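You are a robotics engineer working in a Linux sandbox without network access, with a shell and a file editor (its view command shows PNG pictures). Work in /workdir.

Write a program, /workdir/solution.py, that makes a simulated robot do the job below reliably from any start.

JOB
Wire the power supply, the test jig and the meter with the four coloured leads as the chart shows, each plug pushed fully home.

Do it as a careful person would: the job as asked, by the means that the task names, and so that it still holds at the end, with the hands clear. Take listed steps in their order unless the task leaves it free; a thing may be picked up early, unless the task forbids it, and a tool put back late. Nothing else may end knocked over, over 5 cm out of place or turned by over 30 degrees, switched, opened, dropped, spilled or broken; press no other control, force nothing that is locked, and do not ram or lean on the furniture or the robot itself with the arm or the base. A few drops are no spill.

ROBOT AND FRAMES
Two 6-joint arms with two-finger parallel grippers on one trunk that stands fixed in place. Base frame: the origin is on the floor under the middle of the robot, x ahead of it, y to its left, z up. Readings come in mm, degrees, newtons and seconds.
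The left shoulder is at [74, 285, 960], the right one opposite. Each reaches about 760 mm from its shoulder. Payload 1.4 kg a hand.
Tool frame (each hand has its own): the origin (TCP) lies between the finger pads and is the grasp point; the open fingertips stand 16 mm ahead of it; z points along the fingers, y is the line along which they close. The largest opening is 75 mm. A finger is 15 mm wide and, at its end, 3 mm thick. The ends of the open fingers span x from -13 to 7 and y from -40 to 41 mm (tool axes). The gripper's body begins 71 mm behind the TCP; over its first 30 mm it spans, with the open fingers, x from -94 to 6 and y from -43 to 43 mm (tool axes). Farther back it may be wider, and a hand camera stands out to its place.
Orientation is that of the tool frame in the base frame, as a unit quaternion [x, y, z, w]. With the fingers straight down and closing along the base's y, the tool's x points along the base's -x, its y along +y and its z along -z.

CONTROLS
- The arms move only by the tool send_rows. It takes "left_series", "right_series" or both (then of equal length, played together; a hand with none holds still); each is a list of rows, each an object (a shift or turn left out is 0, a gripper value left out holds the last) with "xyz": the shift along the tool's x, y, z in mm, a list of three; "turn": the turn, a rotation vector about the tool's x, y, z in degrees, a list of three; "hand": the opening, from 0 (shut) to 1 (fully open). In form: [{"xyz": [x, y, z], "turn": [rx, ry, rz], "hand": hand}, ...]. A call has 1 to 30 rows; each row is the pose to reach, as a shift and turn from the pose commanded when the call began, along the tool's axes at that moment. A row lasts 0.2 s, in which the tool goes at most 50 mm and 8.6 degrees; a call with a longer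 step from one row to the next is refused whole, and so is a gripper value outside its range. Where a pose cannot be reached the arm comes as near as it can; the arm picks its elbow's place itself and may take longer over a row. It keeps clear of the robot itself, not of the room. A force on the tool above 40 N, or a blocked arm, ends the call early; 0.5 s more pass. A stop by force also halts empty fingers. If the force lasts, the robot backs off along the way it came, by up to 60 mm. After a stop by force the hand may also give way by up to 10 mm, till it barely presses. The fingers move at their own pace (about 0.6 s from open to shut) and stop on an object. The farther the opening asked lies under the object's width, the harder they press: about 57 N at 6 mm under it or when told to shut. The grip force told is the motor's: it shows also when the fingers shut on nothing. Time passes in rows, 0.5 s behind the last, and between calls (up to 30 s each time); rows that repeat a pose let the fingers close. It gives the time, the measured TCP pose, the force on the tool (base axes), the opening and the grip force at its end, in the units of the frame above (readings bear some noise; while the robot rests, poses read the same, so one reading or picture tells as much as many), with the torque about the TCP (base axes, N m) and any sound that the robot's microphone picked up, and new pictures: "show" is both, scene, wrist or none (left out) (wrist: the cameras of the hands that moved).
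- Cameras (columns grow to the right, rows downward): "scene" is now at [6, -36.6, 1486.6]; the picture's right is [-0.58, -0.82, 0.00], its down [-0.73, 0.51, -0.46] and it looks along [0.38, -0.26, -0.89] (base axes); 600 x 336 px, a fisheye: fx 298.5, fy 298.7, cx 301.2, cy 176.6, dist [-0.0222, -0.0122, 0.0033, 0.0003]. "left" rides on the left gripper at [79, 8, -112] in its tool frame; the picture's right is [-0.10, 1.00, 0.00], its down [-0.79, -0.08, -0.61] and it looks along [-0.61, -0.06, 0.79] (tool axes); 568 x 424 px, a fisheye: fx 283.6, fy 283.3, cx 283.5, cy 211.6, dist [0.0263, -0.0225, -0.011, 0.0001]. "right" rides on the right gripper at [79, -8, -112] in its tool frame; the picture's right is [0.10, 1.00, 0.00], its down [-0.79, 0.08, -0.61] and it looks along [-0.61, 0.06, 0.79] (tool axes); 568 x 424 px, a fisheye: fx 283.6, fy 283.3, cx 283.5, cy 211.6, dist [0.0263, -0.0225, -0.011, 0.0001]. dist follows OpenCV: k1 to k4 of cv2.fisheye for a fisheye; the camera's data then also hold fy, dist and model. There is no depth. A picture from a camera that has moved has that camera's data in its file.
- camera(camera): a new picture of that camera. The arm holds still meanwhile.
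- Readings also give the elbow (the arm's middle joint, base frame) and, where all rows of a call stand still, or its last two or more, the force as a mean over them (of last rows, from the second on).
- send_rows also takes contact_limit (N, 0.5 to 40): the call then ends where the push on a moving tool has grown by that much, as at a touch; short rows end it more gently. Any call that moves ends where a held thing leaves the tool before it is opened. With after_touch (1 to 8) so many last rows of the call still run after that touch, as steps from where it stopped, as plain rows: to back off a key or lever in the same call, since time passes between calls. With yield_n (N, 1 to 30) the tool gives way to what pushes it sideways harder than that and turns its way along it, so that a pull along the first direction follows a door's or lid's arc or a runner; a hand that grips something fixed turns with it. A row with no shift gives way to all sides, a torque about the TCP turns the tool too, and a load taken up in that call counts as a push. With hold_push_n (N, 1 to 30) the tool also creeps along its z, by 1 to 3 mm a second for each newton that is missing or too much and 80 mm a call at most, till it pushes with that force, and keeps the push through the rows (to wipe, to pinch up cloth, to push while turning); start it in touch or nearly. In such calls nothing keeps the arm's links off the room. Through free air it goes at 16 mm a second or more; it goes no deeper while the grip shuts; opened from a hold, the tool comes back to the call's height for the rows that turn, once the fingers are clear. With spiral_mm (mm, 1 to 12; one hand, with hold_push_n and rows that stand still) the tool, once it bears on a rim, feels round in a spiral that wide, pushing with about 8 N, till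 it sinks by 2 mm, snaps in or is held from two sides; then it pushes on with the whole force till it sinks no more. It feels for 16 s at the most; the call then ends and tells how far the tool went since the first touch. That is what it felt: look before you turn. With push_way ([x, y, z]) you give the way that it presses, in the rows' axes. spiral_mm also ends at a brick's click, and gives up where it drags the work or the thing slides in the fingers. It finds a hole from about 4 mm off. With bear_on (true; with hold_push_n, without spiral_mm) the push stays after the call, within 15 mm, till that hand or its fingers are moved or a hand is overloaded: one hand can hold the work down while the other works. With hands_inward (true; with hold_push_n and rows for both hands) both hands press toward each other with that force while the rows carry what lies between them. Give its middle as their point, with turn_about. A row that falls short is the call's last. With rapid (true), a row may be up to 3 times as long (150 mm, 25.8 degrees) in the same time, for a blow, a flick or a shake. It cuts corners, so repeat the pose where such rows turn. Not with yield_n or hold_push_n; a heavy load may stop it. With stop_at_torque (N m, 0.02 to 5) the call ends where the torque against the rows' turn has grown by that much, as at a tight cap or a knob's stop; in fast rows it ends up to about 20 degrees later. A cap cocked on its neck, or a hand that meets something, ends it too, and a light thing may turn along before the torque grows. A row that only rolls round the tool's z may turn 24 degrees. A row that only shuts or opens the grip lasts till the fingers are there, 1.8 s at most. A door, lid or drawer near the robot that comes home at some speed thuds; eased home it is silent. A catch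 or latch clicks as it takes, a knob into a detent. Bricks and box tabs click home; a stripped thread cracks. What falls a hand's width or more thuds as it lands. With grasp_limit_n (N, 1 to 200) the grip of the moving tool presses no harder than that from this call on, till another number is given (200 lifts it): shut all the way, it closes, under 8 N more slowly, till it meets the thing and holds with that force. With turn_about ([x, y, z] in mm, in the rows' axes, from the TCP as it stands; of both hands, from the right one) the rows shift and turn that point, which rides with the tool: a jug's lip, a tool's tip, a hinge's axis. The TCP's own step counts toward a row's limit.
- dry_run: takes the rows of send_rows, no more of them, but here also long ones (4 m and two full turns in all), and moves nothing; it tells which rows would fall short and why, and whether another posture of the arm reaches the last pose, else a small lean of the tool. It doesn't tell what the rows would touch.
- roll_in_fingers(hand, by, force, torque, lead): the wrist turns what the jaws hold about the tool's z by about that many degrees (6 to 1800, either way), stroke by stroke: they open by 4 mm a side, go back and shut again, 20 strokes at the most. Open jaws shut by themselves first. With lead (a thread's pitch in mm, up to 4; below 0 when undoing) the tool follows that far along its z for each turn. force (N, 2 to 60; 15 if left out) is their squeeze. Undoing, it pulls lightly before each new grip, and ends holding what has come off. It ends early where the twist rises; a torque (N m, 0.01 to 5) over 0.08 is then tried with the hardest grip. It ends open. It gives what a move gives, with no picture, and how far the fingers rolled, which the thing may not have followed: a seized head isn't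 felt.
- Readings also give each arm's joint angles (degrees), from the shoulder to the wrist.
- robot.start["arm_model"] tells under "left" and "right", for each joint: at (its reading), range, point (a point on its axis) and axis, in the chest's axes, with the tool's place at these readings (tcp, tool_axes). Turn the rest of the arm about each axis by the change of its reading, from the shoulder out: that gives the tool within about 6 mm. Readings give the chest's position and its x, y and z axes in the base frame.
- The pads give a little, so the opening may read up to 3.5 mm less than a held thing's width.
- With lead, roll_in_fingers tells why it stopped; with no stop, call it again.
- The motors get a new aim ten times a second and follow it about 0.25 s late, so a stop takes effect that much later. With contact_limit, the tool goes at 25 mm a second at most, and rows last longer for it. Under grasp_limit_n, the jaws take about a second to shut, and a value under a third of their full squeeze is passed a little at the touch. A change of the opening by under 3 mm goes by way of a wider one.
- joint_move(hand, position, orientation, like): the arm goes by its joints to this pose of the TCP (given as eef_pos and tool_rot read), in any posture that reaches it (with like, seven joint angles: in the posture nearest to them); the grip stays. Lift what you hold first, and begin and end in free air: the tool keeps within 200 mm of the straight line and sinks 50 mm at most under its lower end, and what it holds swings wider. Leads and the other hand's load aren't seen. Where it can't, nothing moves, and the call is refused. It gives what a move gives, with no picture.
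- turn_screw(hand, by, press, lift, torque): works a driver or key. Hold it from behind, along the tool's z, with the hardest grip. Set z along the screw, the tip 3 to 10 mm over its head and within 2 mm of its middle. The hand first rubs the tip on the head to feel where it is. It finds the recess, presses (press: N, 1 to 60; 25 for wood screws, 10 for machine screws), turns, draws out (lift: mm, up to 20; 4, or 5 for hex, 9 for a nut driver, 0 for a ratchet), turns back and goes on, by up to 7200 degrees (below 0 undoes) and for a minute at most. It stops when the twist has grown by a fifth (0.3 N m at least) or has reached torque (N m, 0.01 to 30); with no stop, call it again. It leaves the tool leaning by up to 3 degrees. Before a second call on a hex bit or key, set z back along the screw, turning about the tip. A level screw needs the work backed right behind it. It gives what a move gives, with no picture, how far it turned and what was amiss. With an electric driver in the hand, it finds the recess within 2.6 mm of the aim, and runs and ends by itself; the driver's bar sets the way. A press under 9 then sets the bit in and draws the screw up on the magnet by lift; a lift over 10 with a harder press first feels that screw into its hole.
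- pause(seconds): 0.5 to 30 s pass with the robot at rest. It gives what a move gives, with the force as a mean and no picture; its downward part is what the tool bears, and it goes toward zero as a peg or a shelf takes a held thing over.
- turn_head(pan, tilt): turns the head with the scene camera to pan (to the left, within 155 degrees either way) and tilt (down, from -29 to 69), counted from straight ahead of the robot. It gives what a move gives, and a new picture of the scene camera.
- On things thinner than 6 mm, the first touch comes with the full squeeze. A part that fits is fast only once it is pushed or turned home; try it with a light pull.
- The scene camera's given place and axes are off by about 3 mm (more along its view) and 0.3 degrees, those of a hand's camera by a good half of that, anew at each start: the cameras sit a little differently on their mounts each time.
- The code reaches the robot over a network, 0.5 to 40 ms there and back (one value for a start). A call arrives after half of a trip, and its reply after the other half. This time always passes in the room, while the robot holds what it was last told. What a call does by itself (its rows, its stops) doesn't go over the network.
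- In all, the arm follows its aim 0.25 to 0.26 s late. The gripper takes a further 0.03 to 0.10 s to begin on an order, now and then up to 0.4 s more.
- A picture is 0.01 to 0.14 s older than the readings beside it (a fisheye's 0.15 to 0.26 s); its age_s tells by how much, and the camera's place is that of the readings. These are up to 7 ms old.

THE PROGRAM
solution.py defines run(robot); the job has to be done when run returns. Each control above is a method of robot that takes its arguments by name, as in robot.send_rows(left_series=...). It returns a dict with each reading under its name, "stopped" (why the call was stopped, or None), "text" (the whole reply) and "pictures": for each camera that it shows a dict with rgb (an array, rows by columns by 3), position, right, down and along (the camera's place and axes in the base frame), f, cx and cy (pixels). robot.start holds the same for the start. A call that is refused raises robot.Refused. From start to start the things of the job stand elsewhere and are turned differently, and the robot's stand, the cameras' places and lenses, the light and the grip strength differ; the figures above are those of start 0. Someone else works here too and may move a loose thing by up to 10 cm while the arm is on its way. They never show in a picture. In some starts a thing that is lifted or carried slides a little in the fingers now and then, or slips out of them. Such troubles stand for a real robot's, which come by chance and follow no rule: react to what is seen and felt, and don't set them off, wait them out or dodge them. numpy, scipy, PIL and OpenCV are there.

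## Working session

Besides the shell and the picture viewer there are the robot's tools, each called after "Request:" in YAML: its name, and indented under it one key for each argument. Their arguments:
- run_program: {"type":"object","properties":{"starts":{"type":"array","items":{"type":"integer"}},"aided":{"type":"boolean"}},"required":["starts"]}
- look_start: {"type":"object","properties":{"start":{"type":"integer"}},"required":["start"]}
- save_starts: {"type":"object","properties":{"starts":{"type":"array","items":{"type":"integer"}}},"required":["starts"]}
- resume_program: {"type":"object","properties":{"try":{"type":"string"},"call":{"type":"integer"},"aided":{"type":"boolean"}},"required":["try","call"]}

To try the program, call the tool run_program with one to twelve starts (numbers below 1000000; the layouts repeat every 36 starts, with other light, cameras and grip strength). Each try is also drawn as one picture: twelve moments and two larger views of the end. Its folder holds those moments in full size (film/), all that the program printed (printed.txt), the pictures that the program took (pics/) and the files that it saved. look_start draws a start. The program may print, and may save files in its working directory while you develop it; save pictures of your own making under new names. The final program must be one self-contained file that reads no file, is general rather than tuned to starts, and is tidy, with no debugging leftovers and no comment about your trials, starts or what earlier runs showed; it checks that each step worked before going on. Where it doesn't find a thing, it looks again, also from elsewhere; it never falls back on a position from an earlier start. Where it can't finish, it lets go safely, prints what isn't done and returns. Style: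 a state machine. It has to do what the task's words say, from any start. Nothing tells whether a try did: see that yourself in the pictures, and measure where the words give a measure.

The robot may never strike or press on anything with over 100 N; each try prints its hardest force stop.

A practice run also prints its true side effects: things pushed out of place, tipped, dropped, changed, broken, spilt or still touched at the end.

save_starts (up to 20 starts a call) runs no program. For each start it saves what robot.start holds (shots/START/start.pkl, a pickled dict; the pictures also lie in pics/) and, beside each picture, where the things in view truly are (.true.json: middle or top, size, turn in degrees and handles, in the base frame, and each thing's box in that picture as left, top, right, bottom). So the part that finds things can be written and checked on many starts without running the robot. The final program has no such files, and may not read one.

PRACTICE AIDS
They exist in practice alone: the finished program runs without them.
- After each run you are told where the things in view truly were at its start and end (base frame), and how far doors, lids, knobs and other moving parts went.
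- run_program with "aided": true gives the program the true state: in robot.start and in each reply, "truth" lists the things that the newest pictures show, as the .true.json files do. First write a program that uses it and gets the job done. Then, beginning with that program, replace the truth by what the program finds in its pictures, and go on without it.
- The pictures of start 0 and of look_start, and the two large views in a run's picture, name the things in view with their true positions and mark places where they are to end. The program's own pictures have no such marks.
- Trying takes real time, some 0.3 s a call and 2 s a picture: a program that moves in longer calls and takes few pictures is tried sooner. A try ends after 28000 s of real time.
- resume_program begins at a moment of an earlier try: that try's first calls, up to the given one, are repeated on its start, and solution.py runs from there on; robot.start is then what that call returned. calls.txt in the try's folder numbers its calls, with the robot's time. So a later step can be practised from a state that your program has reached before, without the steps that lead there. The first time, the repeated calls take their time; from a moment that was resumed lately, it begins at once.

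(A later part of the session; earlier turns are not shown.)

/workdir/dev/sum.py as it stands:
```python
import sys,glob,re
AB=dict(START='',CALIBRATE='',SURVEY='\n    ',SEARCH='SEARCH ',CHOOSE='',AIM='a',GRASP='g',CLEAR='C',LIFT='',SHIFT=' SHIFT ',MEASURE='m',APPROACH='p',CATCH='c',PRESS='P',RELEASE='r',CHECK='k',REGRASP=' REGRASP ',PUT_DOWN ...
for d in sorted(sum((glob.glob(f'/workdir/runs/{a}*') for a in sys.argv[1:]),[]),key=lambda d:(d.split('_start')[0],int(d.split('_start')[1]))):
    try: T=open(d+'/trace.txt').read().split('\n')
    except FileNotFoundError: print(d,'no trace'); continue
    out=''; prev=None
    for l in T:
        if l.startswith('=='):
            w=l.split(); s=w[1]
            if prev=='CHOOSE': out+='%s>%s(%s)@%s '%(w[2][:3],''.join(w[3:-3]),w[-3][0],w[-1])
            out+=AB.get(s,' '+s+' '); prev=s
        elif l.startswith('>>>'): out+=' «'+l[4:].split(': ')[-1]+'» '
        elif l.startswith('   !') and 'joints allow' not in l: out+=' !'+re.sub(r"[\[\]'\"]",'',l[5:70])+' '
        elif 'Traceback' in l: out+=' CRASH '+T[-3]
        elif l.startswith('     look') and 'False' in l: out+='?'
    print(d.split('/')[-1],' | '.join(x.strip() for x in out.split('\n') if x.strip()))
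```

```bash
cd /workdir && cat src/[0-9]*.py > bak/v032.py; python3 dev/sum.py 032 | sed 's/![0-9]* \(left\|right\) hand out of reach, approached as far as the arm can: *r*o*w*//g'; grep -h -A4 "^== SHIFT" runs/032*/trace.txt | grep "fit_plug\|lower" | cut -c1-130
```

```text
032_start20 bla>0V(l)@21 agmpppcPrk | bla>IN-(l)@61 agmpppcPrk | red>24V(l)@103 agmpcPrk | red>IN+(l)@137 agmpppcPrk | blu>COM(r)@177 agmpcPrk | blu>C(r)@211 agCmppcPrk | yel>A(r)@250 a SHIFT agCmppcPrk | yel>VOLT(r)@306 a SHIFT a SHIFT agmpppcPrk | I I I I I I I I I F
032_start21 bla>0V(l)@21 a SHIFT agmpppcPrk | bla>IN-(l)@124 agmppcPrk | red>24V(l)@164 agmpcPrk | red>IN+(l)@198 agmpcPrk | blu>COM(r)@232 agmppppcPrk | blu>C(r)@274 agmpcPrk | yel>A(r)@308 a SHIFT agCmppcPrk | yel>VOLT(r)@360 ag?mpcPrk | I I I I I I I I I F
032_start22 bla>IN-(l)@21 agmpppcPrk | bla>0V(l)@61 agmppcPrk | red>24V(l)@98 agmppppppcPrk | red>IN+(r)@147 agCmppcPrk | blu>COM(r)@187 agmppppcPrk | blu>C(r)@230 a SHIFT a «not where it was seen» | blu>C(r)@247 a SHIFT agmpcPrk | yel>A(r)@295 agCmpcPrk | yel>VOLT(r)@333 a SHIFT ?ag?mppcPrk | I I I I I I I I I F
032_start23 bla>IN-(l)@21 agmppcPrk | bla>0V(l)@58 agmpcPrk | red>24V(l)@92 agmppcPrk | red>IN+(r)@129 agmppcPrk | blu>COM(r)@168 agmpcPrk | blu>C(r)@202 agmppcPrk | yel>A(r)@239 agCmppcPrk | yel>VOLT(r)@279 a SHIFT a SHIFT agCmppcPrk | I I I I I I I I I F
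032_start24 bla>IN-(l)@21 a SHIFT agmppcPrk | bla>0V(l)@120 agmpcPrk | red>24V(l)@158 agmppcPrk | red>IN+(l)@195 agmpppppcPrk | blu>COM(r)@241 agmpcPrk | blu>C(r)@274 agmpppcPrk | yel>A(r)@317 a SHIFT agCmpppcPrk | yel>VOLT(r)@373 a SHIFT a SHIFT a SHIFT agmppcPrk | I I I I I I I I I F
032_start25 bla>IN-(l)@21 agmppcPrk | bla>0V(l)@59 agCmppcPrk | red>24V(l)@100 a SHIFT agmpppcPrk | red>IN+(l)@159 agmppcPrk | blu>COM(r)@197 agmpcPrk | blu>C(r)@230 agmpcPr k | yel>A(r)@267 agmpcPr k | yel>VOLT(r)@303 a SHIFT agmpcPrk | I I I I I I I I I F
032_start26 bla>IN-(l)@21 agmpppcPrk | bla>0V(l)@68 agmppcPrk | red>24V(l)@105 agmpppcPrk | red>IN+(r)@148 agmppcPrk | blu>COM(r)@185 agmppppppcPrk | blu>C(r)@236 a SHIFT agmpcPrk | yel>A(r)@284 a SHIFT agCmpcPrk | yel>VOLT(r)@335 agmppcPr k | I I I I I I I I I F
032_start27 bla>IN-(l)@21 agmppcPrk | bla>0V(l)@59 agmpcPrk | red>24V(l)@95 agmpcPrk | red>IN+(r)@129 a SHIFT agmppcPrk | blu>COM(r)@185 agmpcPrk | blu>C(r)@218 agmppcPrk | yel>A(r)@255 a SHIFT agCmpppcPrk | yel>VOLT(r)@311 agmpcPrk | I I I I I I I I I F
032_start28 bla>IN-(l)@21 agmppcPrk | bla>0V(l)@60 agmppcPrk | red>24V(l)@99 agmppcPrk | red>IN+(l)@136 agmppcPrk | blu>COM(r)@173 agmpcPrk | blu>C(l)@207 agmppcPrk | yel>A(l)@244 a SHIFT agCmpppcPrk | yel>VOLT(r)@302 agmppcPrk | I I I I I I I I I F
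032_start29 bla>0V(l)@21 agmppcPrk | bla>IN-(l)@58 agmppcPrk | red>24V(l)@95 agCmpcPrk | red>IN+(l)@133 agmppcPrk | blu>COM(r)@170 agmppcPrk | blu>C(r)@207 agmppcPrk | yel>A(r)@244 agCmpcPrk | yel>VOLT(r)@280 agmppcPrk | I I I I I I I I I F
032_start30 bla>IN-(l)@21 agmpppcPrk | bla>0V(l)@61 a SHIFT agmppcPr  k | red>24V(l)@115 agmpppcPrk | red>IN+(l)@155 agmppcPrk | blu>COM(r)@192 agmpppppcPrk | blu>C(r)@240 agmpppcPrk | yel>A(r)@281 a SHIFT agCmppcPrk | yel>VOLT(r)@338 a SHIFT ag?CmppcPrk | I I I I I I I I I F
032_start31 bla>0V(l)@21 agmpppcPrk | bla>IN-(l)@63 agmppcPrk | red>24V(l)@100 agCmpcPrk | red>IN+(l)@136 agmpppcPrk | blu>COM(r)@179 agmpcPrk | blu>C(r)@211 agmppcPrk | yel>A(r)@248 a SHIFT agCmpppcPrk | yel>VOLT(r)@306 a SHIFT agmpppcPrk | I I I I I I I I I F
   fit_plug yellow [-104.8 -163.4 7.8] hd -40 d [-0.2 1.6 1.6] [3.5 1.3 -1.8] share 0.98 loc True
   lower True 3 [-1.3 0.3 -0.1]
   fit_plug yellow [-228.1 -253.7 6.3] hd -76 d [0.3 -0.0 0.1] [0.0 -0.6 -1.0] share 0.86 loc True
   lower True 3 [-0.9 -0.8 -1.3]
   fit_plug yellow [-135.7 -311.8 6.8] hd -74 d [-0.5 -0.6 0.7] [-1.9 -0.3 -1.6] share 0.95 loc True
   lower True 1 [-1.0 0.5 0.3]
   fit_plug black [-212.6 252.6 6.7] hd 3 d [1.2 -0.4 0.5] [-0.6 -1.1 -0.7] share 0.95 loc True
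   lower True 1 [-1.1 -0.4 -0.4]
   fit_plug yellow [-116.3 -226.3 6.3] hd -24 d [0.6 0.7 0.2] [0.1 -1.0 0.5] share 0.93 loc True
   lower True 1 [-1.4 -0.5 1.5]
   fit_plug blue [-120.2 51.1 6.6] hd 69 d [-0.1 0.4 0.4] [-1.2 0.6 -1.9] share 1.00 loc True
   lower True 1 [0.9 1.3 0.9]
   fit_plug blue [-142.4 47.9 6.8] hd 88 d [1.0 2.8 0.6] [-1.8 -0.1 1.8] share 0.70 loc True
   lower True 1 [0.8 0.7 0.9]
   fit_plug yellow [-176.8 -365.9 6.2] hd -104 d [-0.0 1.4 0.0] [-1.9 0.2 -0.8] share 0.98 loc False
   lower True 3 [0.3 -0.0 -0.5]
   fit_plug yellow [-98.8 -344.7 6.7] hd -78 d [-0.6 -0.5 0.6] [-2.2 0.4 -1.5] share 0.81 loc True
   lower True 1 [-0.7 -1.8 -0.7]
   fit_plug yellow [-91.9 -351.4 6.9] hd -74 d [-0.5 -0.2 0.8] [-2.5 0.5 -1.3] share 0.84 loc True
   lower True 1 [-1.4 -1.4 -0.8]
   fit_plug black [-163.7 153.0 7.0] hd 10 d [-0.6 0.2 0.8] [1.1 -0.6 -0.2] share 0.95 loc True
   lower True 1 [0.9 -0.9 -0.8]
   fit_plug yellow [-117.0 -162.6 5.8] hd -23 d [1.1 -0.0 -0.3] [-0.1 0.4 -0.0] share 0.98 loc True
   lower True 1 [0.6 0.5 -0.0]
   fit_plug yellow [-232.0 -281.9 6.1] hd -88 d [0.2 0.5 -0.1] [-1.6 0.2 -1.6] share 0.95 loc True
   lower True 3 [-1.7 -0.5 -0.9]
   fit_plug yellow [-160.6 -329.3 6.0] hd -86 d [-0.2 0.1 -0.1] [-1.7 0.4 -2.0] share 0.98 loc True
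   lower True 1 [-0.9 -0.5 -0.6]
   fit_plug yellow [-134.6 -334.7 6.1] hd -80 d [-0.3 -0.0 -0.1] [-1.8 0.1 0.0] share 0.93 loc True
   lower True 1 [-0.2 0.1 -0.0]
   fit_plug red [-11.5 146.1 8.1] hd -54 d [1.9 1.0 1.9] [0.5 -3.1 2.9] share 0.85 loc True
   lower True 1 [1.8 0.1 0.5]
   fit_plug yellow [-76.2 -318.3 5.8] hd -52 d [1.1 1.0 -0.4] [0.9 -0.4 1.1] share 0.93 loc True
   lower True 1 [0.9 0.9 1.1]
   fit_plug blue [-131.1 52.4 6.3] hd 74 d [0.4 2.4 0.1] [0.0 -0.0 -0.9] share 0.77 loc True
   lower True 1 [0.8 0.4 1.2]
   fit_plug yellow [-121.0 -229.5 6.0] hd -34 d [0.9 0.9 -0.2] [0.4 -1.1 -0.7] share 0.93 loc True
   lower True 3 [0.1 -1.4 -1.1]
   fit_plug red [-179.2 -68.8 6.5] hd -56 d [-0.4 -0.0 0.4] [-0.1 -0.7 -0.4] share 0.98 loc True
   lower True 1 [0.5 -0.1 1.3]
   fit_plug yellow [-126.8 -206.0 6.2] hd 36 d [0.9 -0.6 0.0] [0.1 -0.7 -0.1] share 0.82 loc True
   lower True 1 [-1.7 -0.1 0.6]
   fit_plug yellow [-103.6 -134.5 7.0] hd 17 d [-1.0 1.4 0.9] [-3.9 0.6 2.5] share 0.88 loc True
   lower True 3 [-1.7 0.6 0.4]
   fit_plug black [-207.7 261.1 6.9] hd 48 d [0.2 0.1 0.7] [0.4 -0.6 -0.1] share 0.95 loc True
   lower True 3 [-0.3 -0.6 0.3]
   fit_plug yellow [-106.9 -250.8 6.3] hd 1 d [0.6 0.8 0.1] [-0.2 -2.0 0.8] share 0.98 loc True
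   lower True 3 [0.7 0.5 0.2]
   fit_plug yellow [-94.2 -302.6 6.5] hd -49 d [-0.3 0.2 0.3] [-0.8 -0.8 -0.1] share 0.98 loc True
   lower True 1 [-0.0 0.2 0.2]
   fit_plug yellow [-126.6 -255.5 6.4] hd 18 d [1.4 -0.5 0.2] [-0.1 -0.7 -0.1] share 0.89 loc True
   lower True 1 [-0.6 1.0 0.4]
   fit_plug yellow [-87.2 -308.6 6.5] hd -52 d [1.1 0.0 0.4] [0.2 -1.1 -0.9] share 1.00 loc True
   lower True 1 [-0.8 -0.1 0.7]
```

```bash
cd /workdir; wc -l src/*; cat src/10_geometry.py src/20_fronts.py
```

```text
  178 src/10_geometry.py
  146 src/20_fronts.py
  167 src/30_plugs.py
   58 src/35_held.py
   19 src/37_seat.py
  358 src/40_arm.py
  542 src/50_job.py
 1468 total
import collections
import enum
import functools
import itertools
import math

import cv2
import numpy as np
from scipy.ndimage import gaussian_filter1d, map_coordinates
from scipy.spatial.transform import Rotation

EX, EY, EZ = np.eye(3)


# --------------------------------------------------------------------------- geometry

def rot(vector):
    """Rotation matrix of a rotation vector in radians."""
    x, y, z = vector
    angle = math.sqrt(x * x + y * y + z * z)
    k = np.array([[0.0, -z, y], [z, 0.0, -x], [-y, x, 0.0]])
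    if angle < 1e-8:
        return np.eye(3) + k
    return np.eye(3) + math.sin(angle) / angle * k + (1 - math.cos(angle)) / angle ** 2 * k @ k


def rotvec(matrix):
    return Rotation.from_matrix(matrix).as_rotvec()


def unit(vectors):
    return vectors / np.maximum(np.linalg.norm(vectors, axis=-1, keepdims=True), 1e-12)


def orthonormal(matrix):
    u, _, vt = np.linalg.svd(matrix)
    return u @ vt


class Pose:
    """A rigid placement: position p in mm and axes R as columns."""

    def __init__(self, p=(0.0, 0.0, 0.0), R=None):
        self.p = np.array(p, float)
        self.R = np.eye(3) if R is None else np.array(R, float)

    def __matmul__(self, other):
        return Pose(self.p + self.R @ other.p, self.R @ other.R)

    def __call__(self, points):
        return np.asarray(points, float) @ self.R.T + self.p

    def inv(self):
        return Pose(-self.R.T @ self.p, self.R.T)

    def moved(self, step):
        """Shifted by step[:3] and turned about its own origin by step[3:], both in the outer axes."""
        return Pose(self.p + step[:3], rot(step[3:]) @ self.R)

    def shifted(self, shift):
        return Pose(self.p + shift, self.R)

    def step_to(self, other):
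        return np.r_[other.p - self.p, rotvec(other.R @ self.R.T)]


def spread(mm, degrees):
    """Standard deviations of a pose step."""
    return np.r_[np.broadcast_to(mm, 3), np.radians(np.broadcast_to(degrees, 3))]


def fit_pose(pose, residuals, prior, sigma, scale=0.5, rounds=5):
    """Robust least squares for a pose that is known to lie within sigma of the prior.

    Gives the pose, its residuals and the information matrix of the residuals alone.
    """
    probe = spread(0.02, 0.005)
    for _ in range(rounds):
        error = residuals(pose)
        jacobian = np.stack([(residuals(pose.moved(d)) - error) / d.sum() for d in np.diag(probe)], axis=1)
        weighted = jacobian.T / (scale ** 2 + error ** 2)
        information = weighted @ jacobian
        pull = weighted @ error + prior.step_to(pose) / sigma ** 2
        pose = pose.moved(-np.linalg.solve(information + np.diag(sigma ** -2.0), pull))
    return pose, residuals(pose), information


class View:
    """A fisheye picture and the pose of the camera that took it."""

    FIELD = math.radians(62)

    def __init__(self, picture, pose=None):
        self.rgb = np.asarray(picture["rgb"], np.float32)
        self.grey = self.rgb.mean(axis=2)
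        self.focal = np.array([picture["f"], picture.get("fy", picture["f"])])
        self.centre = np.array([picture["cx"], picture["cy"]])
        self.dist = np.asarray(picture.get("dist", np.zeros(4)), float)
        axes = orthonormal(np.array([picture["right"], picture["down"], picture["along"]], float).T)
        self.told = Pose(picture["position"], axes)
        self.pose = pose or self.told
        self.located = False
        self.maps = None
        self.blind = np.zeros(self.grey.shape, np.uint8)

    def _stretch(self, angle):
        k, a = self.dist, angle * angle
        return 1 + a * (k[0] + a * (k[1] + a * (k[2] + a * k[3])))

    def project(self, points, pose=None):
        pose = pose or self.pose
        local = (np.asarray(points, float) - pose.p) @ pose.R
        radius = np.maximum(np.hypot(local[..., 0], local[..., 1]), 1e-9)
        angle = np.arctan2(radius, local[..., 2])
        stretch = self._stretch(np.minimum(angle, 1.3))
        return self.centre + self.focal * local[..., :2] * (angle * stretch / radius)[..., None]

    def rays(self, pixels, pose=None):
        flat = (np.asarray(pixels, float) - self.centre) / self.focal
        radius = np.maximum(np.linalg.norm(flat, axis=-1), 1e-9)
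        angle = radius
        for _ in range(6):
            angle = radius / self._stretch(angle)
        local = np.concatenate([flat * (np.sin(angle) / radius)[..., None], np.cos(angle)[..., None]], axis=-1)
        return local @ (pose or self.pose).R.T

    def on_level(self, pixels, height):
        """Where the rays through these pixels meet a level plane."""
        rays = self.rays(pixels)
        return self.pose.p + rays * ((height - self.pose.p[2]) / np.minimum(rays[..., 2], -1e-3))[..., None]

    def covers(self, pixels, margin=4):
        size = np.array(self.grey.shape[::-1])
        inside = ((pixels >= margin) & (pixels < size - margin - 1)).all(axis=-1)
        return inside & (np.linalg.norm((pixels - self.centre) / self.focal, axis=-1) < self.FIELD)

    def block(self, corners):
        """Marks what lies behind the convex body with these corners as hidden."""
        cv2.fillConvexPoly(self.blind, cv2.convexHull(np.rint(self.project(corners)).astype(np.int32)), 1)

    def shows(self, pixels):
        return self.covers(pixels) & (sample(self.blind, pixels) == 0)

    def flatten(self, image, origin, across, down, size):
        """The image as it would look on a plane, with the plane's points and which of them are in view."""
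        columns, rows = np.meshgrid(np.arange(size[0]), np.arange(size[1]))
        points = np.asarray(origin, float) + columns[..., None] * across + rows[..., None] * down
        pixels = self.project(points).astype(np.float32)
        flat = cv2.remap(image, pixels[..., 0], pixels[..., 1], cv2.INTER_LINEAR, borderMode=cv2.BORDER_REPLICATE)
        return flat, points, self.shows(pixels)


def sample(image, pixels):
    return map_coordinates(image, [pixels[..., 1], pixels[..., 0]], order=1, mode="nearest")


def find_edges(image, pixels, normals, reach):
    """The steepest rise of the image along each normal within reach pixels: its place and its slope."""
    offsets = np.arange(-reach - 2, reach + 2.01, 0.5)
    line = pixels[:, None] + offsets[None, :, None] * normals[:, None]
    sideways = normals[:, None, ::-1] * [1, -1]
    profile = sum(sample(image, line + k * sideways) for k in (-1, 0, 1)) / 3
    slope = 2 * gaussian_filter1d(profile, 1.6, axis=1, order=1)
    best = slope[:, 4:-4].argmax(axis=1) + 4
    before, peak, after = (slope[np.arange(len(best)), best + k] for k in (-1, 0, 1))
    fraction = np.clip(0.5 * (before - after) / np.minimum(before - 2 * peak + after, -1e-9), -1, 1)
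    found = pixels + (offsets[best] + 0.5 * fraction)[:, None] * normals
    return found, np.where((peak >= before) & (peak >= after), peak, 0.0)


def edge_normals(view, points, tangents, toward, pose=None):
    """Pixels of edge points and the unit normals of the edges in the picture, on the side of toward."""
    pixels = view.project(points, pose)
    normals = unit(view.project(points + 0.3 * tangents, pose) - pixels)[:, ::-1] * [1, -1]
    side = ((view.project(points + 0.3 * toward, pose) - pixels) * normals).sum(axis=1)
    return pixels, normals * np.where(side < 0, -1, 1)[:, None]


# --------------------------------------------------------------------------- the instruments
# Bench frame: the origin lies on the bench under the jig's middle socket, x points into the
# instruments' fronts, y to the left and z up. All that follows is reckoned in this frame.

SOCKET_HEIGHT = 45.0
FOOT_HEIGHT = 2.0
RING_RADIUS = 9.57
SOCKET_Y = {"5 V": 330.0, "0 V": 275.0, "24 V": 220.0,
            "IN -": 100.0, "IN +": 50.0, "A": 0.0, "B": -50.0, "C": -100.0,
            "VOLT": -220.0, "AMP": -275.0, "COM": -330.0}
SOCKETS = np.array([[0.0, y, SOCKET_HEIGHT] for y in SOCKET_Y.values()])
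FRONTS = ((180.0, 370.0), (-133.0, 133.0), (-370.0, -180.0))
DISPLAYS = ((248.3, 358.8), (-301.7, -191.2))
DISPLAY_Z = (83.9, 116.2)
RING, FOOT, DISPLAY = range(3)


def front_edges():
    """Points on the edges that show on the fronts, the way to their brighter side, and their kind."""
    edges = []
    for centre in SOCKETS:
        for angle in np.arange(16) * np.pi / 8:
            outward = math.cos(angle) * EY + math.sin(angle) * EZ
            edges.append((centre + RING_RADIUS * outward, -outward, RING))
    for low, high in FRONTS:
        edges += [(y * EY + FOOT_HEIGHT * EZ, -EZ, FOOT) for y in np.arange(low + 12, high - 10, 10)]
    for low, high in DISPLAYS:
        for z, inward in zip(DISPLAY_Z, (EZ, -EZ)):
            edges += [(y * EY + z * EZ, inward, DISPLAY) for y in np.linspace(low + 6, high - 6, 12)]
        for y, inward in ((low, EY), (high, -EY)):
            edges += [(y * EY + z * EZ, inward, DISPLAY) for z in np.linspace(DISPLAY_Z[0] + 5, DISPLAY_Z[1] - 5, 5)]
    return tuple(np.array(column) for column in zip(*edges))


EDGE_POINTS, EDGE_TOWARD, EDGE_KIND = front_edges()


def socket_at(name):
    return np.array([0.0, SOCKET_Y[name], SOCKET_HEIGHT])


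class Fix:
    """A camera pose found from the fronts, with the count of the edge points that bear it out."""

    def __init__(self, pose, information, ring_points, other_points):
        self.pose, self.information = pose, information
        self.ring_points, self.other_points = ring_points, other_points
        self.support = ring_points + other_points

    @property
    def sound(self):
        return self.ring_points >= 26 and self.other_points >= 12


def track_fronts(view, pose, prior, sigma, reaches=(5, 3, 2)):
    """Draws a rough camera pose onto the edges of the fronts."""
    green = view.rgb[..., 1]
    for reach in reaches:
        pixels, normals = edge_normals(view, EDGE_POINTS, np.cross(EDGE_TOWARD, EX), EDGE_TOWARD, pose)
        found, slope = find_edges(green, pixels, normals, reach)
        good = view.covers(pixels) & (slope > 3.0)
        if good.sum() < 20:
            return Fix(pose, np.zeros((6, 6)), 0, 0)
        points, found, normals = EDGE_POINTS[good], found[good], normals[good]
        pose, error, information = fit_pose(
            pose, lambda trial: ((view.project(points, trial) - found) * normals).sum(axis=1),
            prior, sigma, scale=0.25 * reach)
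    close = EDGE_KIND[good][np.abs(error) < 0.6]
    return Fix(pose, information, int((close == RING).sum()), int((close != RING).sum()))


def find_rings(view):
    """Pixels of the white socket rings in a hand's picture whose pose is roughly known."""
    flat, points, seen = view.flatten(view.grey, (0, 430, SOCKET_HEIGHT + 70), -EY, -EZ, (860, 140))
    flat = np.log(flat + 15)
    radius = np.hypot(*np.mgrid[-15:16, -15:16])
    masks = ((radius > 3.5) & (radius < 8), radius < 2, (radius > 11.5) & (radius < 14))
    kernels = [(mask / mask.sum()).astype(np.float32) for mask in masks]
    ring, hole, around = (cv2.filter2D(flat, -1, kernel) for kernel in kernels)
    unevenness = np.sqrt(np.maximum(cv2.filter2D(flat * flat, -1, kernels[0]) - ring * ring, 0))
    score = np.minimum(2 * (ring - hole), ring - around) - unevenness
    peaks = (score == cv2.dilate(score, np.ones((25, 25)))) & (score > 0.08) & seen
    order = np.argsort(-score[peaks])[:14]
    return view.project(points[peaks][order])


def locate_hand_camera(view, sigma):
    """Finds the pose of a hand's camera, known to within sigma of view.pose, from the fronts."""
    prior = view.pose
    rings = find_rings(view)
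    rays, bearings = view.rays(rings), unit(SOCKETS - prior.p)
    gate = 3 * (sigma[3:].max() + sigma[:3].max() / np.linalg.norm(SOCKETS - prior.p, axis=1))
    pairs = np.argwhere(np.arccos(np.clip(rays @ bearings.T, -1, 1)) < gate)
    guesses = {}
    for (ring_a, socket_a), (ring_b, socket_b) in itertools.combinations(pairs, 2):
        if ring_a == ring_b or socket_a == socket_b:
            continue
        if any({(ring_a, socket_a), (ring_b, socket_b)} <= matches for matches in guesses):
            continue
        pose, matches = prior, np.array([(ring_a, socket_a), (ring_b, socket_b)])
        for tolerance in (14, 5):
            pose, _, _ = fit_pose(pose, lambda trial: (view.project(SOCKETS[matches[:, 1]], trial)
                                                       - rings[matches[:, 0]]).ravel(), prior, sigma, 2.0, 3)
            gaps = np.linalg.norm(rings[:, None] - view.project(SOCKETS, pose), axis=2)
            matches = np.argwhere(gaps < tolerance)
            if len(matches) < 2:
                break
        surprise = ((prior.step_to(pose) / sigma) ** 2).sum()
        if len(matches) >= 2 and surprise < 60:
            guesses[frozenset(map(tuple, matches))] = (len(matches) - surprise / 12, pose)
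    starts = [pose for _, pose in sorted(guesses.values(), key=lambda guess: -guess[0])[:3]] + [prior]
    fixes = [track_fronts(view, pose, prior, sigma) for pose in starts]
    best = max(fixes, key=lambda fix: fix.support - ((prior.step_to(fix.pose) / sigma) ** 2).sum())
    return best if best.sound else None


def locate_bench(view):
    """The bench frame in the base frame, from a head picture that shows the instruments."""
    pitch = 2.0
    log = np.log(view.rgb + 10)
    brightness = log.mean(axis=2)
    blobs = np.clip(cv2.GaussianBlur(brightness, (0, 0), 1.3) - cv2.GaussianBlur(brightness, (0, 0), 3.0), -0.1, 0.1)
    greenness = cv2.GaussianBlur(log[..., 1] - log[..., 2], (0, 0), 1.0)
    greenness = np.clip(greenness - np.median(greenness), 0, 0.15)
    displays = np.array([[0, y, np.mean(DISPLAY_Z)] for ends in DISPLAYS for y in np.linspace(*ends, 8)[1:-1]])
    layers = ((blobs, SOCKETS), (0.5 * greenness, displays))
    size, border = (760, 520), (255, 180)
    best = (-np.inf, None)
    for top in np.arange(680.0, 801.0, 10.0):
        flats = [view.flatten(image, (1060, 760, top + points[0, 2]), -pitch * EY, -pitch * EX, size)[0]
                 for image, points in layers]
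        for yaw in np.radians(np.arange(-15, 15.1, 1.0)):
            total = 0
            for flat, (_, points) in zip(flats, layers):
                for dx, dy, _ in np.rint(points @ rot(yaw * EZ).T / pitch).astype(int):
                    total = total + flat[border[1] - dx:size[1] - border[1] - dx,
                                         border[0] - dy:size[0] - border[0] - dy]
            row, column = np.unravel_index(total.argmax(), total.shape)
            if total[row, column] > best[0]:
                origin = (1060 - pitch * (row + border[1]), 760 - pitch * (column + border[0]), top)
                best = (total[row, column], Pose(origin, rot(yaw * EZ)))
    rough = best[1].inv() @ view.pose
    fix = track_fronts(view, rough, rough, spread(15.0, (0.3, 0.05, 1.0)), reaches=(2, 2, 1.5))
    return view.pose @ fix.pose.inv() if fix.ring_points >= 70 and fix.other_points >= 60 else None
```

```bash
cd /workdir; cat src/30_plugs.py
```

```text
# --------------------------------------------------------------------------- the plugs
# Plug frame: the origin is the middle of the body's front face, x runs along the pin.

BODY_LENGTH, HALF_WIDTH, BEVEL, PIN_LENGTH, SLEEVE_LENGTH = 26.0, 6.15, 0.8, 16.0, 10.0
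BODY_CENTRE = np.array([-BODY_LENGTH / 2, 0.0, 0.0])
BODY_HALF = np.array([BODY_LENGTH / 2, HALF_WIDTH, HALF_WIDTH])
BODY_BOUNDS = BODY_CENTRE + (BODY_HALF + 1.5) * list(itertools.product((-1, 1), repeat=3))
PIN_TIP = PIN_LENGTH * EX
HOME = -2.0    # the bench's x at which the body's front stands when the plug is home


def body_edges():
    """Points along the twelve edges of a plug's body, their tangents and the normals of the faces beside them."""
    edges, core = [], BODY_HALF - BEVEL
    for along in range(3):
        a, b = [axis for axis in range(3) if axis != along]
        for sign_a, sign_b in itertools.product((-1, 1), repeat=2):
            first, second, tangent = sign_a * np.eye(3)[a], sign_b * np.eye(3)[b], np.eye(3)[along]
            for share in np.linspace(-0.85, 0.85, 12 if along == 0 else 6):
                edges.append((BODY_CENTRE + core * (first + second + share * tangent), tangent, first, second))
    return tuple(np.array(column) for column in zip(*edges))


BODY_EDGES = body_edges()


def outline(eye):
    """The body's outline from an eye in the plug frame: points, tangents and outward normals."""
    points, tangents, first, second = BODY_EDGES
    sight = eye - points
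    rim = (sight * first).sum(axis=1) * (sight * second).sum(axis=1) < 0
    outward = unit(np.cross(tangents[rim], sight[rim]))
    outward *= np.sign((outward * (first + second)[rim]).sum(axis=1))[:, None]
    points = points[rim] + BEVEL * outward
    sleeve = np.linspace(-BODY_LENGTH - SLEEVE_LENGTH - 10, -BODY_LENGTH, 8)[:, None] * EX
    misses = np.linalg.norm(np.cross(unit(eye - points)[:, None], sleeve - points[:, None]), axis=2)
    clear = (misses > np.linspace(2.5, 4.2, 8)).all(axis=1)
    return points[clear], tangents[rim][clear], outward[clear]


def colour_maps(view):
    """For each lead's colour, a map that is near 0 on the bare bench and near 1 on that colour."""
    if view.maps is None:
        spots = np.array([[x, y, 0.0] for x in np.arange(-260, -10, 12) for y in np.arange(-420, 421, 12)])
        pixels = view.project(spots)
        values = view.rgb[tuple(np.rint(pixels[view.covers(pixels)]).astype(int).T[::-1])].reshape(-1, 3)
        if len(values) < 20:
            values = view.rgb[::8, ::8].reshape(-1, 3)
        light = values[values.sum(axis=1) >= np.median(values.sum(axis=1))]
        red, green, blue = np.moveaxis(np.log(view.rgb / np.median(light, axis=0) + 0.08), -1, 0)
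        view.maps = {"red": (red - green) / 1.1,
                     "blue": (blue - red) / 1.1,
                     "yellow": (green - blue) / 1.3,
                     "black": -np.maximum(np.maximum(red, green), blue) / 1.2}
    return view.maps


def fit_plug(view, colour, guess, sigma, reaches=(4, 2.5, 1.5)):
    """Draws a guess, good to sigma in its own axes, onto the body's outline. Gives the pose and the share found."""
    change = Pose()
    for reach in reaches:
        pose = guess @ change
        points, tangents, outward = outline(pose.inv()(view.pose.p))
        pixels, normals = edge_normals(view, pose(points), tangents @ pose.R.T, -outward @ pose.R.T)
        found, slope = find_edges(colour_maps(view)[colour], pixels, normals, reach)
        visible = view.shows(pixels)
        good = visible & (slope > 0.04)
        if good.sum() < 8:
            return pose, 0.0
        change, error, _ = fit_pose(
            change, lambda trial: ((view.project((guess @ trial)(points)) - found) * normals).sum(axis=1)[good],
            Pose(), sigma, scale=0.3 * reach)
    return guess @ change, (np.abs(error) < 0.8).sum() / visible.sum()


def lying(x, y, heading):
    return Pose((x, y, HALF_WIDTH), rot(heading * EZ))


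def heading_of(pose):
    return math.atan2(pose.R[1, 0], pose.R[0, 0])


def laid_flat(pose):
    return lying(*pose.p[:2], heading_of(pose))


def likeness(view, colour):
    """A colour's map for finding plugs. Black is told from its surroundings, since shade and gloss both change it."""
    maps = colour_maps(view)
    if colour != "black":
        return np.maximum(maps[colour], -0.1)
    darkness = cv2.morphologyEx(cv2.GaussianBlur(maps["black"], (0, 0), 0.5), cv2.MORPH_TOPHAT, np.ones((35, 35)))
    tint = np.max([maps[other] for other in maps if other != "black"], axis=0)
    return 1.6 * darkness * np.clip(1.5 - 3 * tint, 0, 1)


def lead_map(view, spared=None):
    """Where a picture shows any lead but the spared one."""
    maps = dict(colour_maps(view))
    darkness = cv2.GaussianBlur(-np.log(view.rgb + 10).min(axis=2) / 1.2, (0, 0), 0.6)
    maps["black"] = cv2.morphologyEx(darkness, cv2.MORPH_TOPHAT, np.ones((19, 19)))
    shown = np.max([image for colour, image in maps.items() if colour != spared], axis=0) > 0.33
    if spared is not None:
        others = np.max([image for colour, image in maps.items() if colour not in (spared, "black")], axis=0) > 0.33
        own = ((maps[spared] > 0.33) & ~(others & (spared == "black"))).astype(np.uint8)
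        shown &= cv2.dilate(own, np.ones((5, 5), np.uint8)) == 0
    return shown.astype(np.float32)


def lanes(rear, front, inner, outer):
    """Points, one to each square millimetre, on two strips on either side of a plug's axis."""
    return np.array([(x, side * y, 0.0) for x in np.arange(rear, front) for y in np.arange(inner, outer)
                     for side in (-1, 1)])


def match_plug(view, image, centre, hidden):
    """The lying plug that best explains a patch of colour near this point, and how well it does."""
    grain = np.linalg.norm(centre - view.pose.p) / view.focal[0]    # mm to a pixel
    margin = max(2.0, 1.2 * grain)
    offsets = np.arange(-12, 12.1, 2.0) / grain
    shifts = np.stack(np.meshgrid(offsets, offsets), axis=-1).reshape(-1, 1, 2)
    sleeve = (-BODY_LENGTH - np.array([3.0, 6.0, 9.0, 12.0, 16.0, 20.0]))[:, None] * EX
    ahead = np.array([5.0, 9.0, 19.0, 22.0, 25.0])[:, None] * EX
    best = (-np.inf, None)
    for heading in np.radians(np.arange(0, 360, 7.5)):
        pose = lying(*(centre - rot(heading * EZ) @ BODY_CENTRE)[:2], heading)
        points, _, outward = outline(pose.inv()(view.pose.p))
        inner, outer, behind, before = (view.project(pose(spots)) + shifts for spots in
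                                        (points - margin * outward, points + margin * outward, sleeve, ahead))
        contrast = np.clip(sample(image, inner) - sample(image, outer), -0.2, 0.7)
        contrast = np.sort(np.where(sample(hidden, inner) > 0.5, np.maximum(contrast, 0.25), contrast), axis=1)
        score = (contrast.mean(axis=1) + contrast[:, :len(points) // 3].mean(axis=1)) / 2
        score += 0.2 * np.clip(sample(image, behind).mean(axis=1) - sample(image, before).mean(axis=1), -0.5, 0.5)
        if score.max() > best[0]:
            middle = view.on_level(view.project(centre) + shifts[score.argmax(), 0], HALF_WIDTH)
            best = (score.max(), pose.shifted(middle - centre))
    return best


def on_bench(points, bench):
    """Whether these points lie on the free part of the bench, before the instruments and the things beside them."""
    x, y = points[..., 0], np.abs(points[..., 1])
    return (bench(points)[..., 0] > 215) & (y < 640) & (x < np.where(y > 410, -45, -8))


def find_plugs(view, colour, bench):
    """The plugs of one colour that lie on the bench in a picture, each with its score, the clearest first."""
    pitch = 1.5
    image = likeness(view, colour)
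    flat, points, seen = view.flatten(np.minimum(image, 0.75), (10, 750, HALF_WIDTH), -pitch * EY, -pitch * EX,
                                      (1000, 270))
    radius = pitch * np.hypot(*np.mgrid[-18:19, -18:19])
    core, around = (cv2.filter2D(flat, -1, (mask / mask.sum()).astype(np.float32))
                    for mask in (radius < 6.1, (radius > 20) & (radius < 27)))
    blob = core - around
    peaks = (blob == cv2.dilate(blob, np.ones((13, 13)))) & (blob > 0.18) & seen & on_bench(points, bench)
    centres = points[peaks][np.argsort(-blob[peaks])][:10]
    hidden = lead_map(view, colour)
    found = []
    for score, pose in sorted((match_plug(view, image, centre, hidden) for centre in centres), key=lambda m: -m[0]):
        centre = pose(BODY_CENTRE)
        if on_bench(centre, bench) and all(np.linalg.norm(centre - other(BODY_CENTRE)) > 18 for _, other in found):
            found.append((score, pose))
    return found
```

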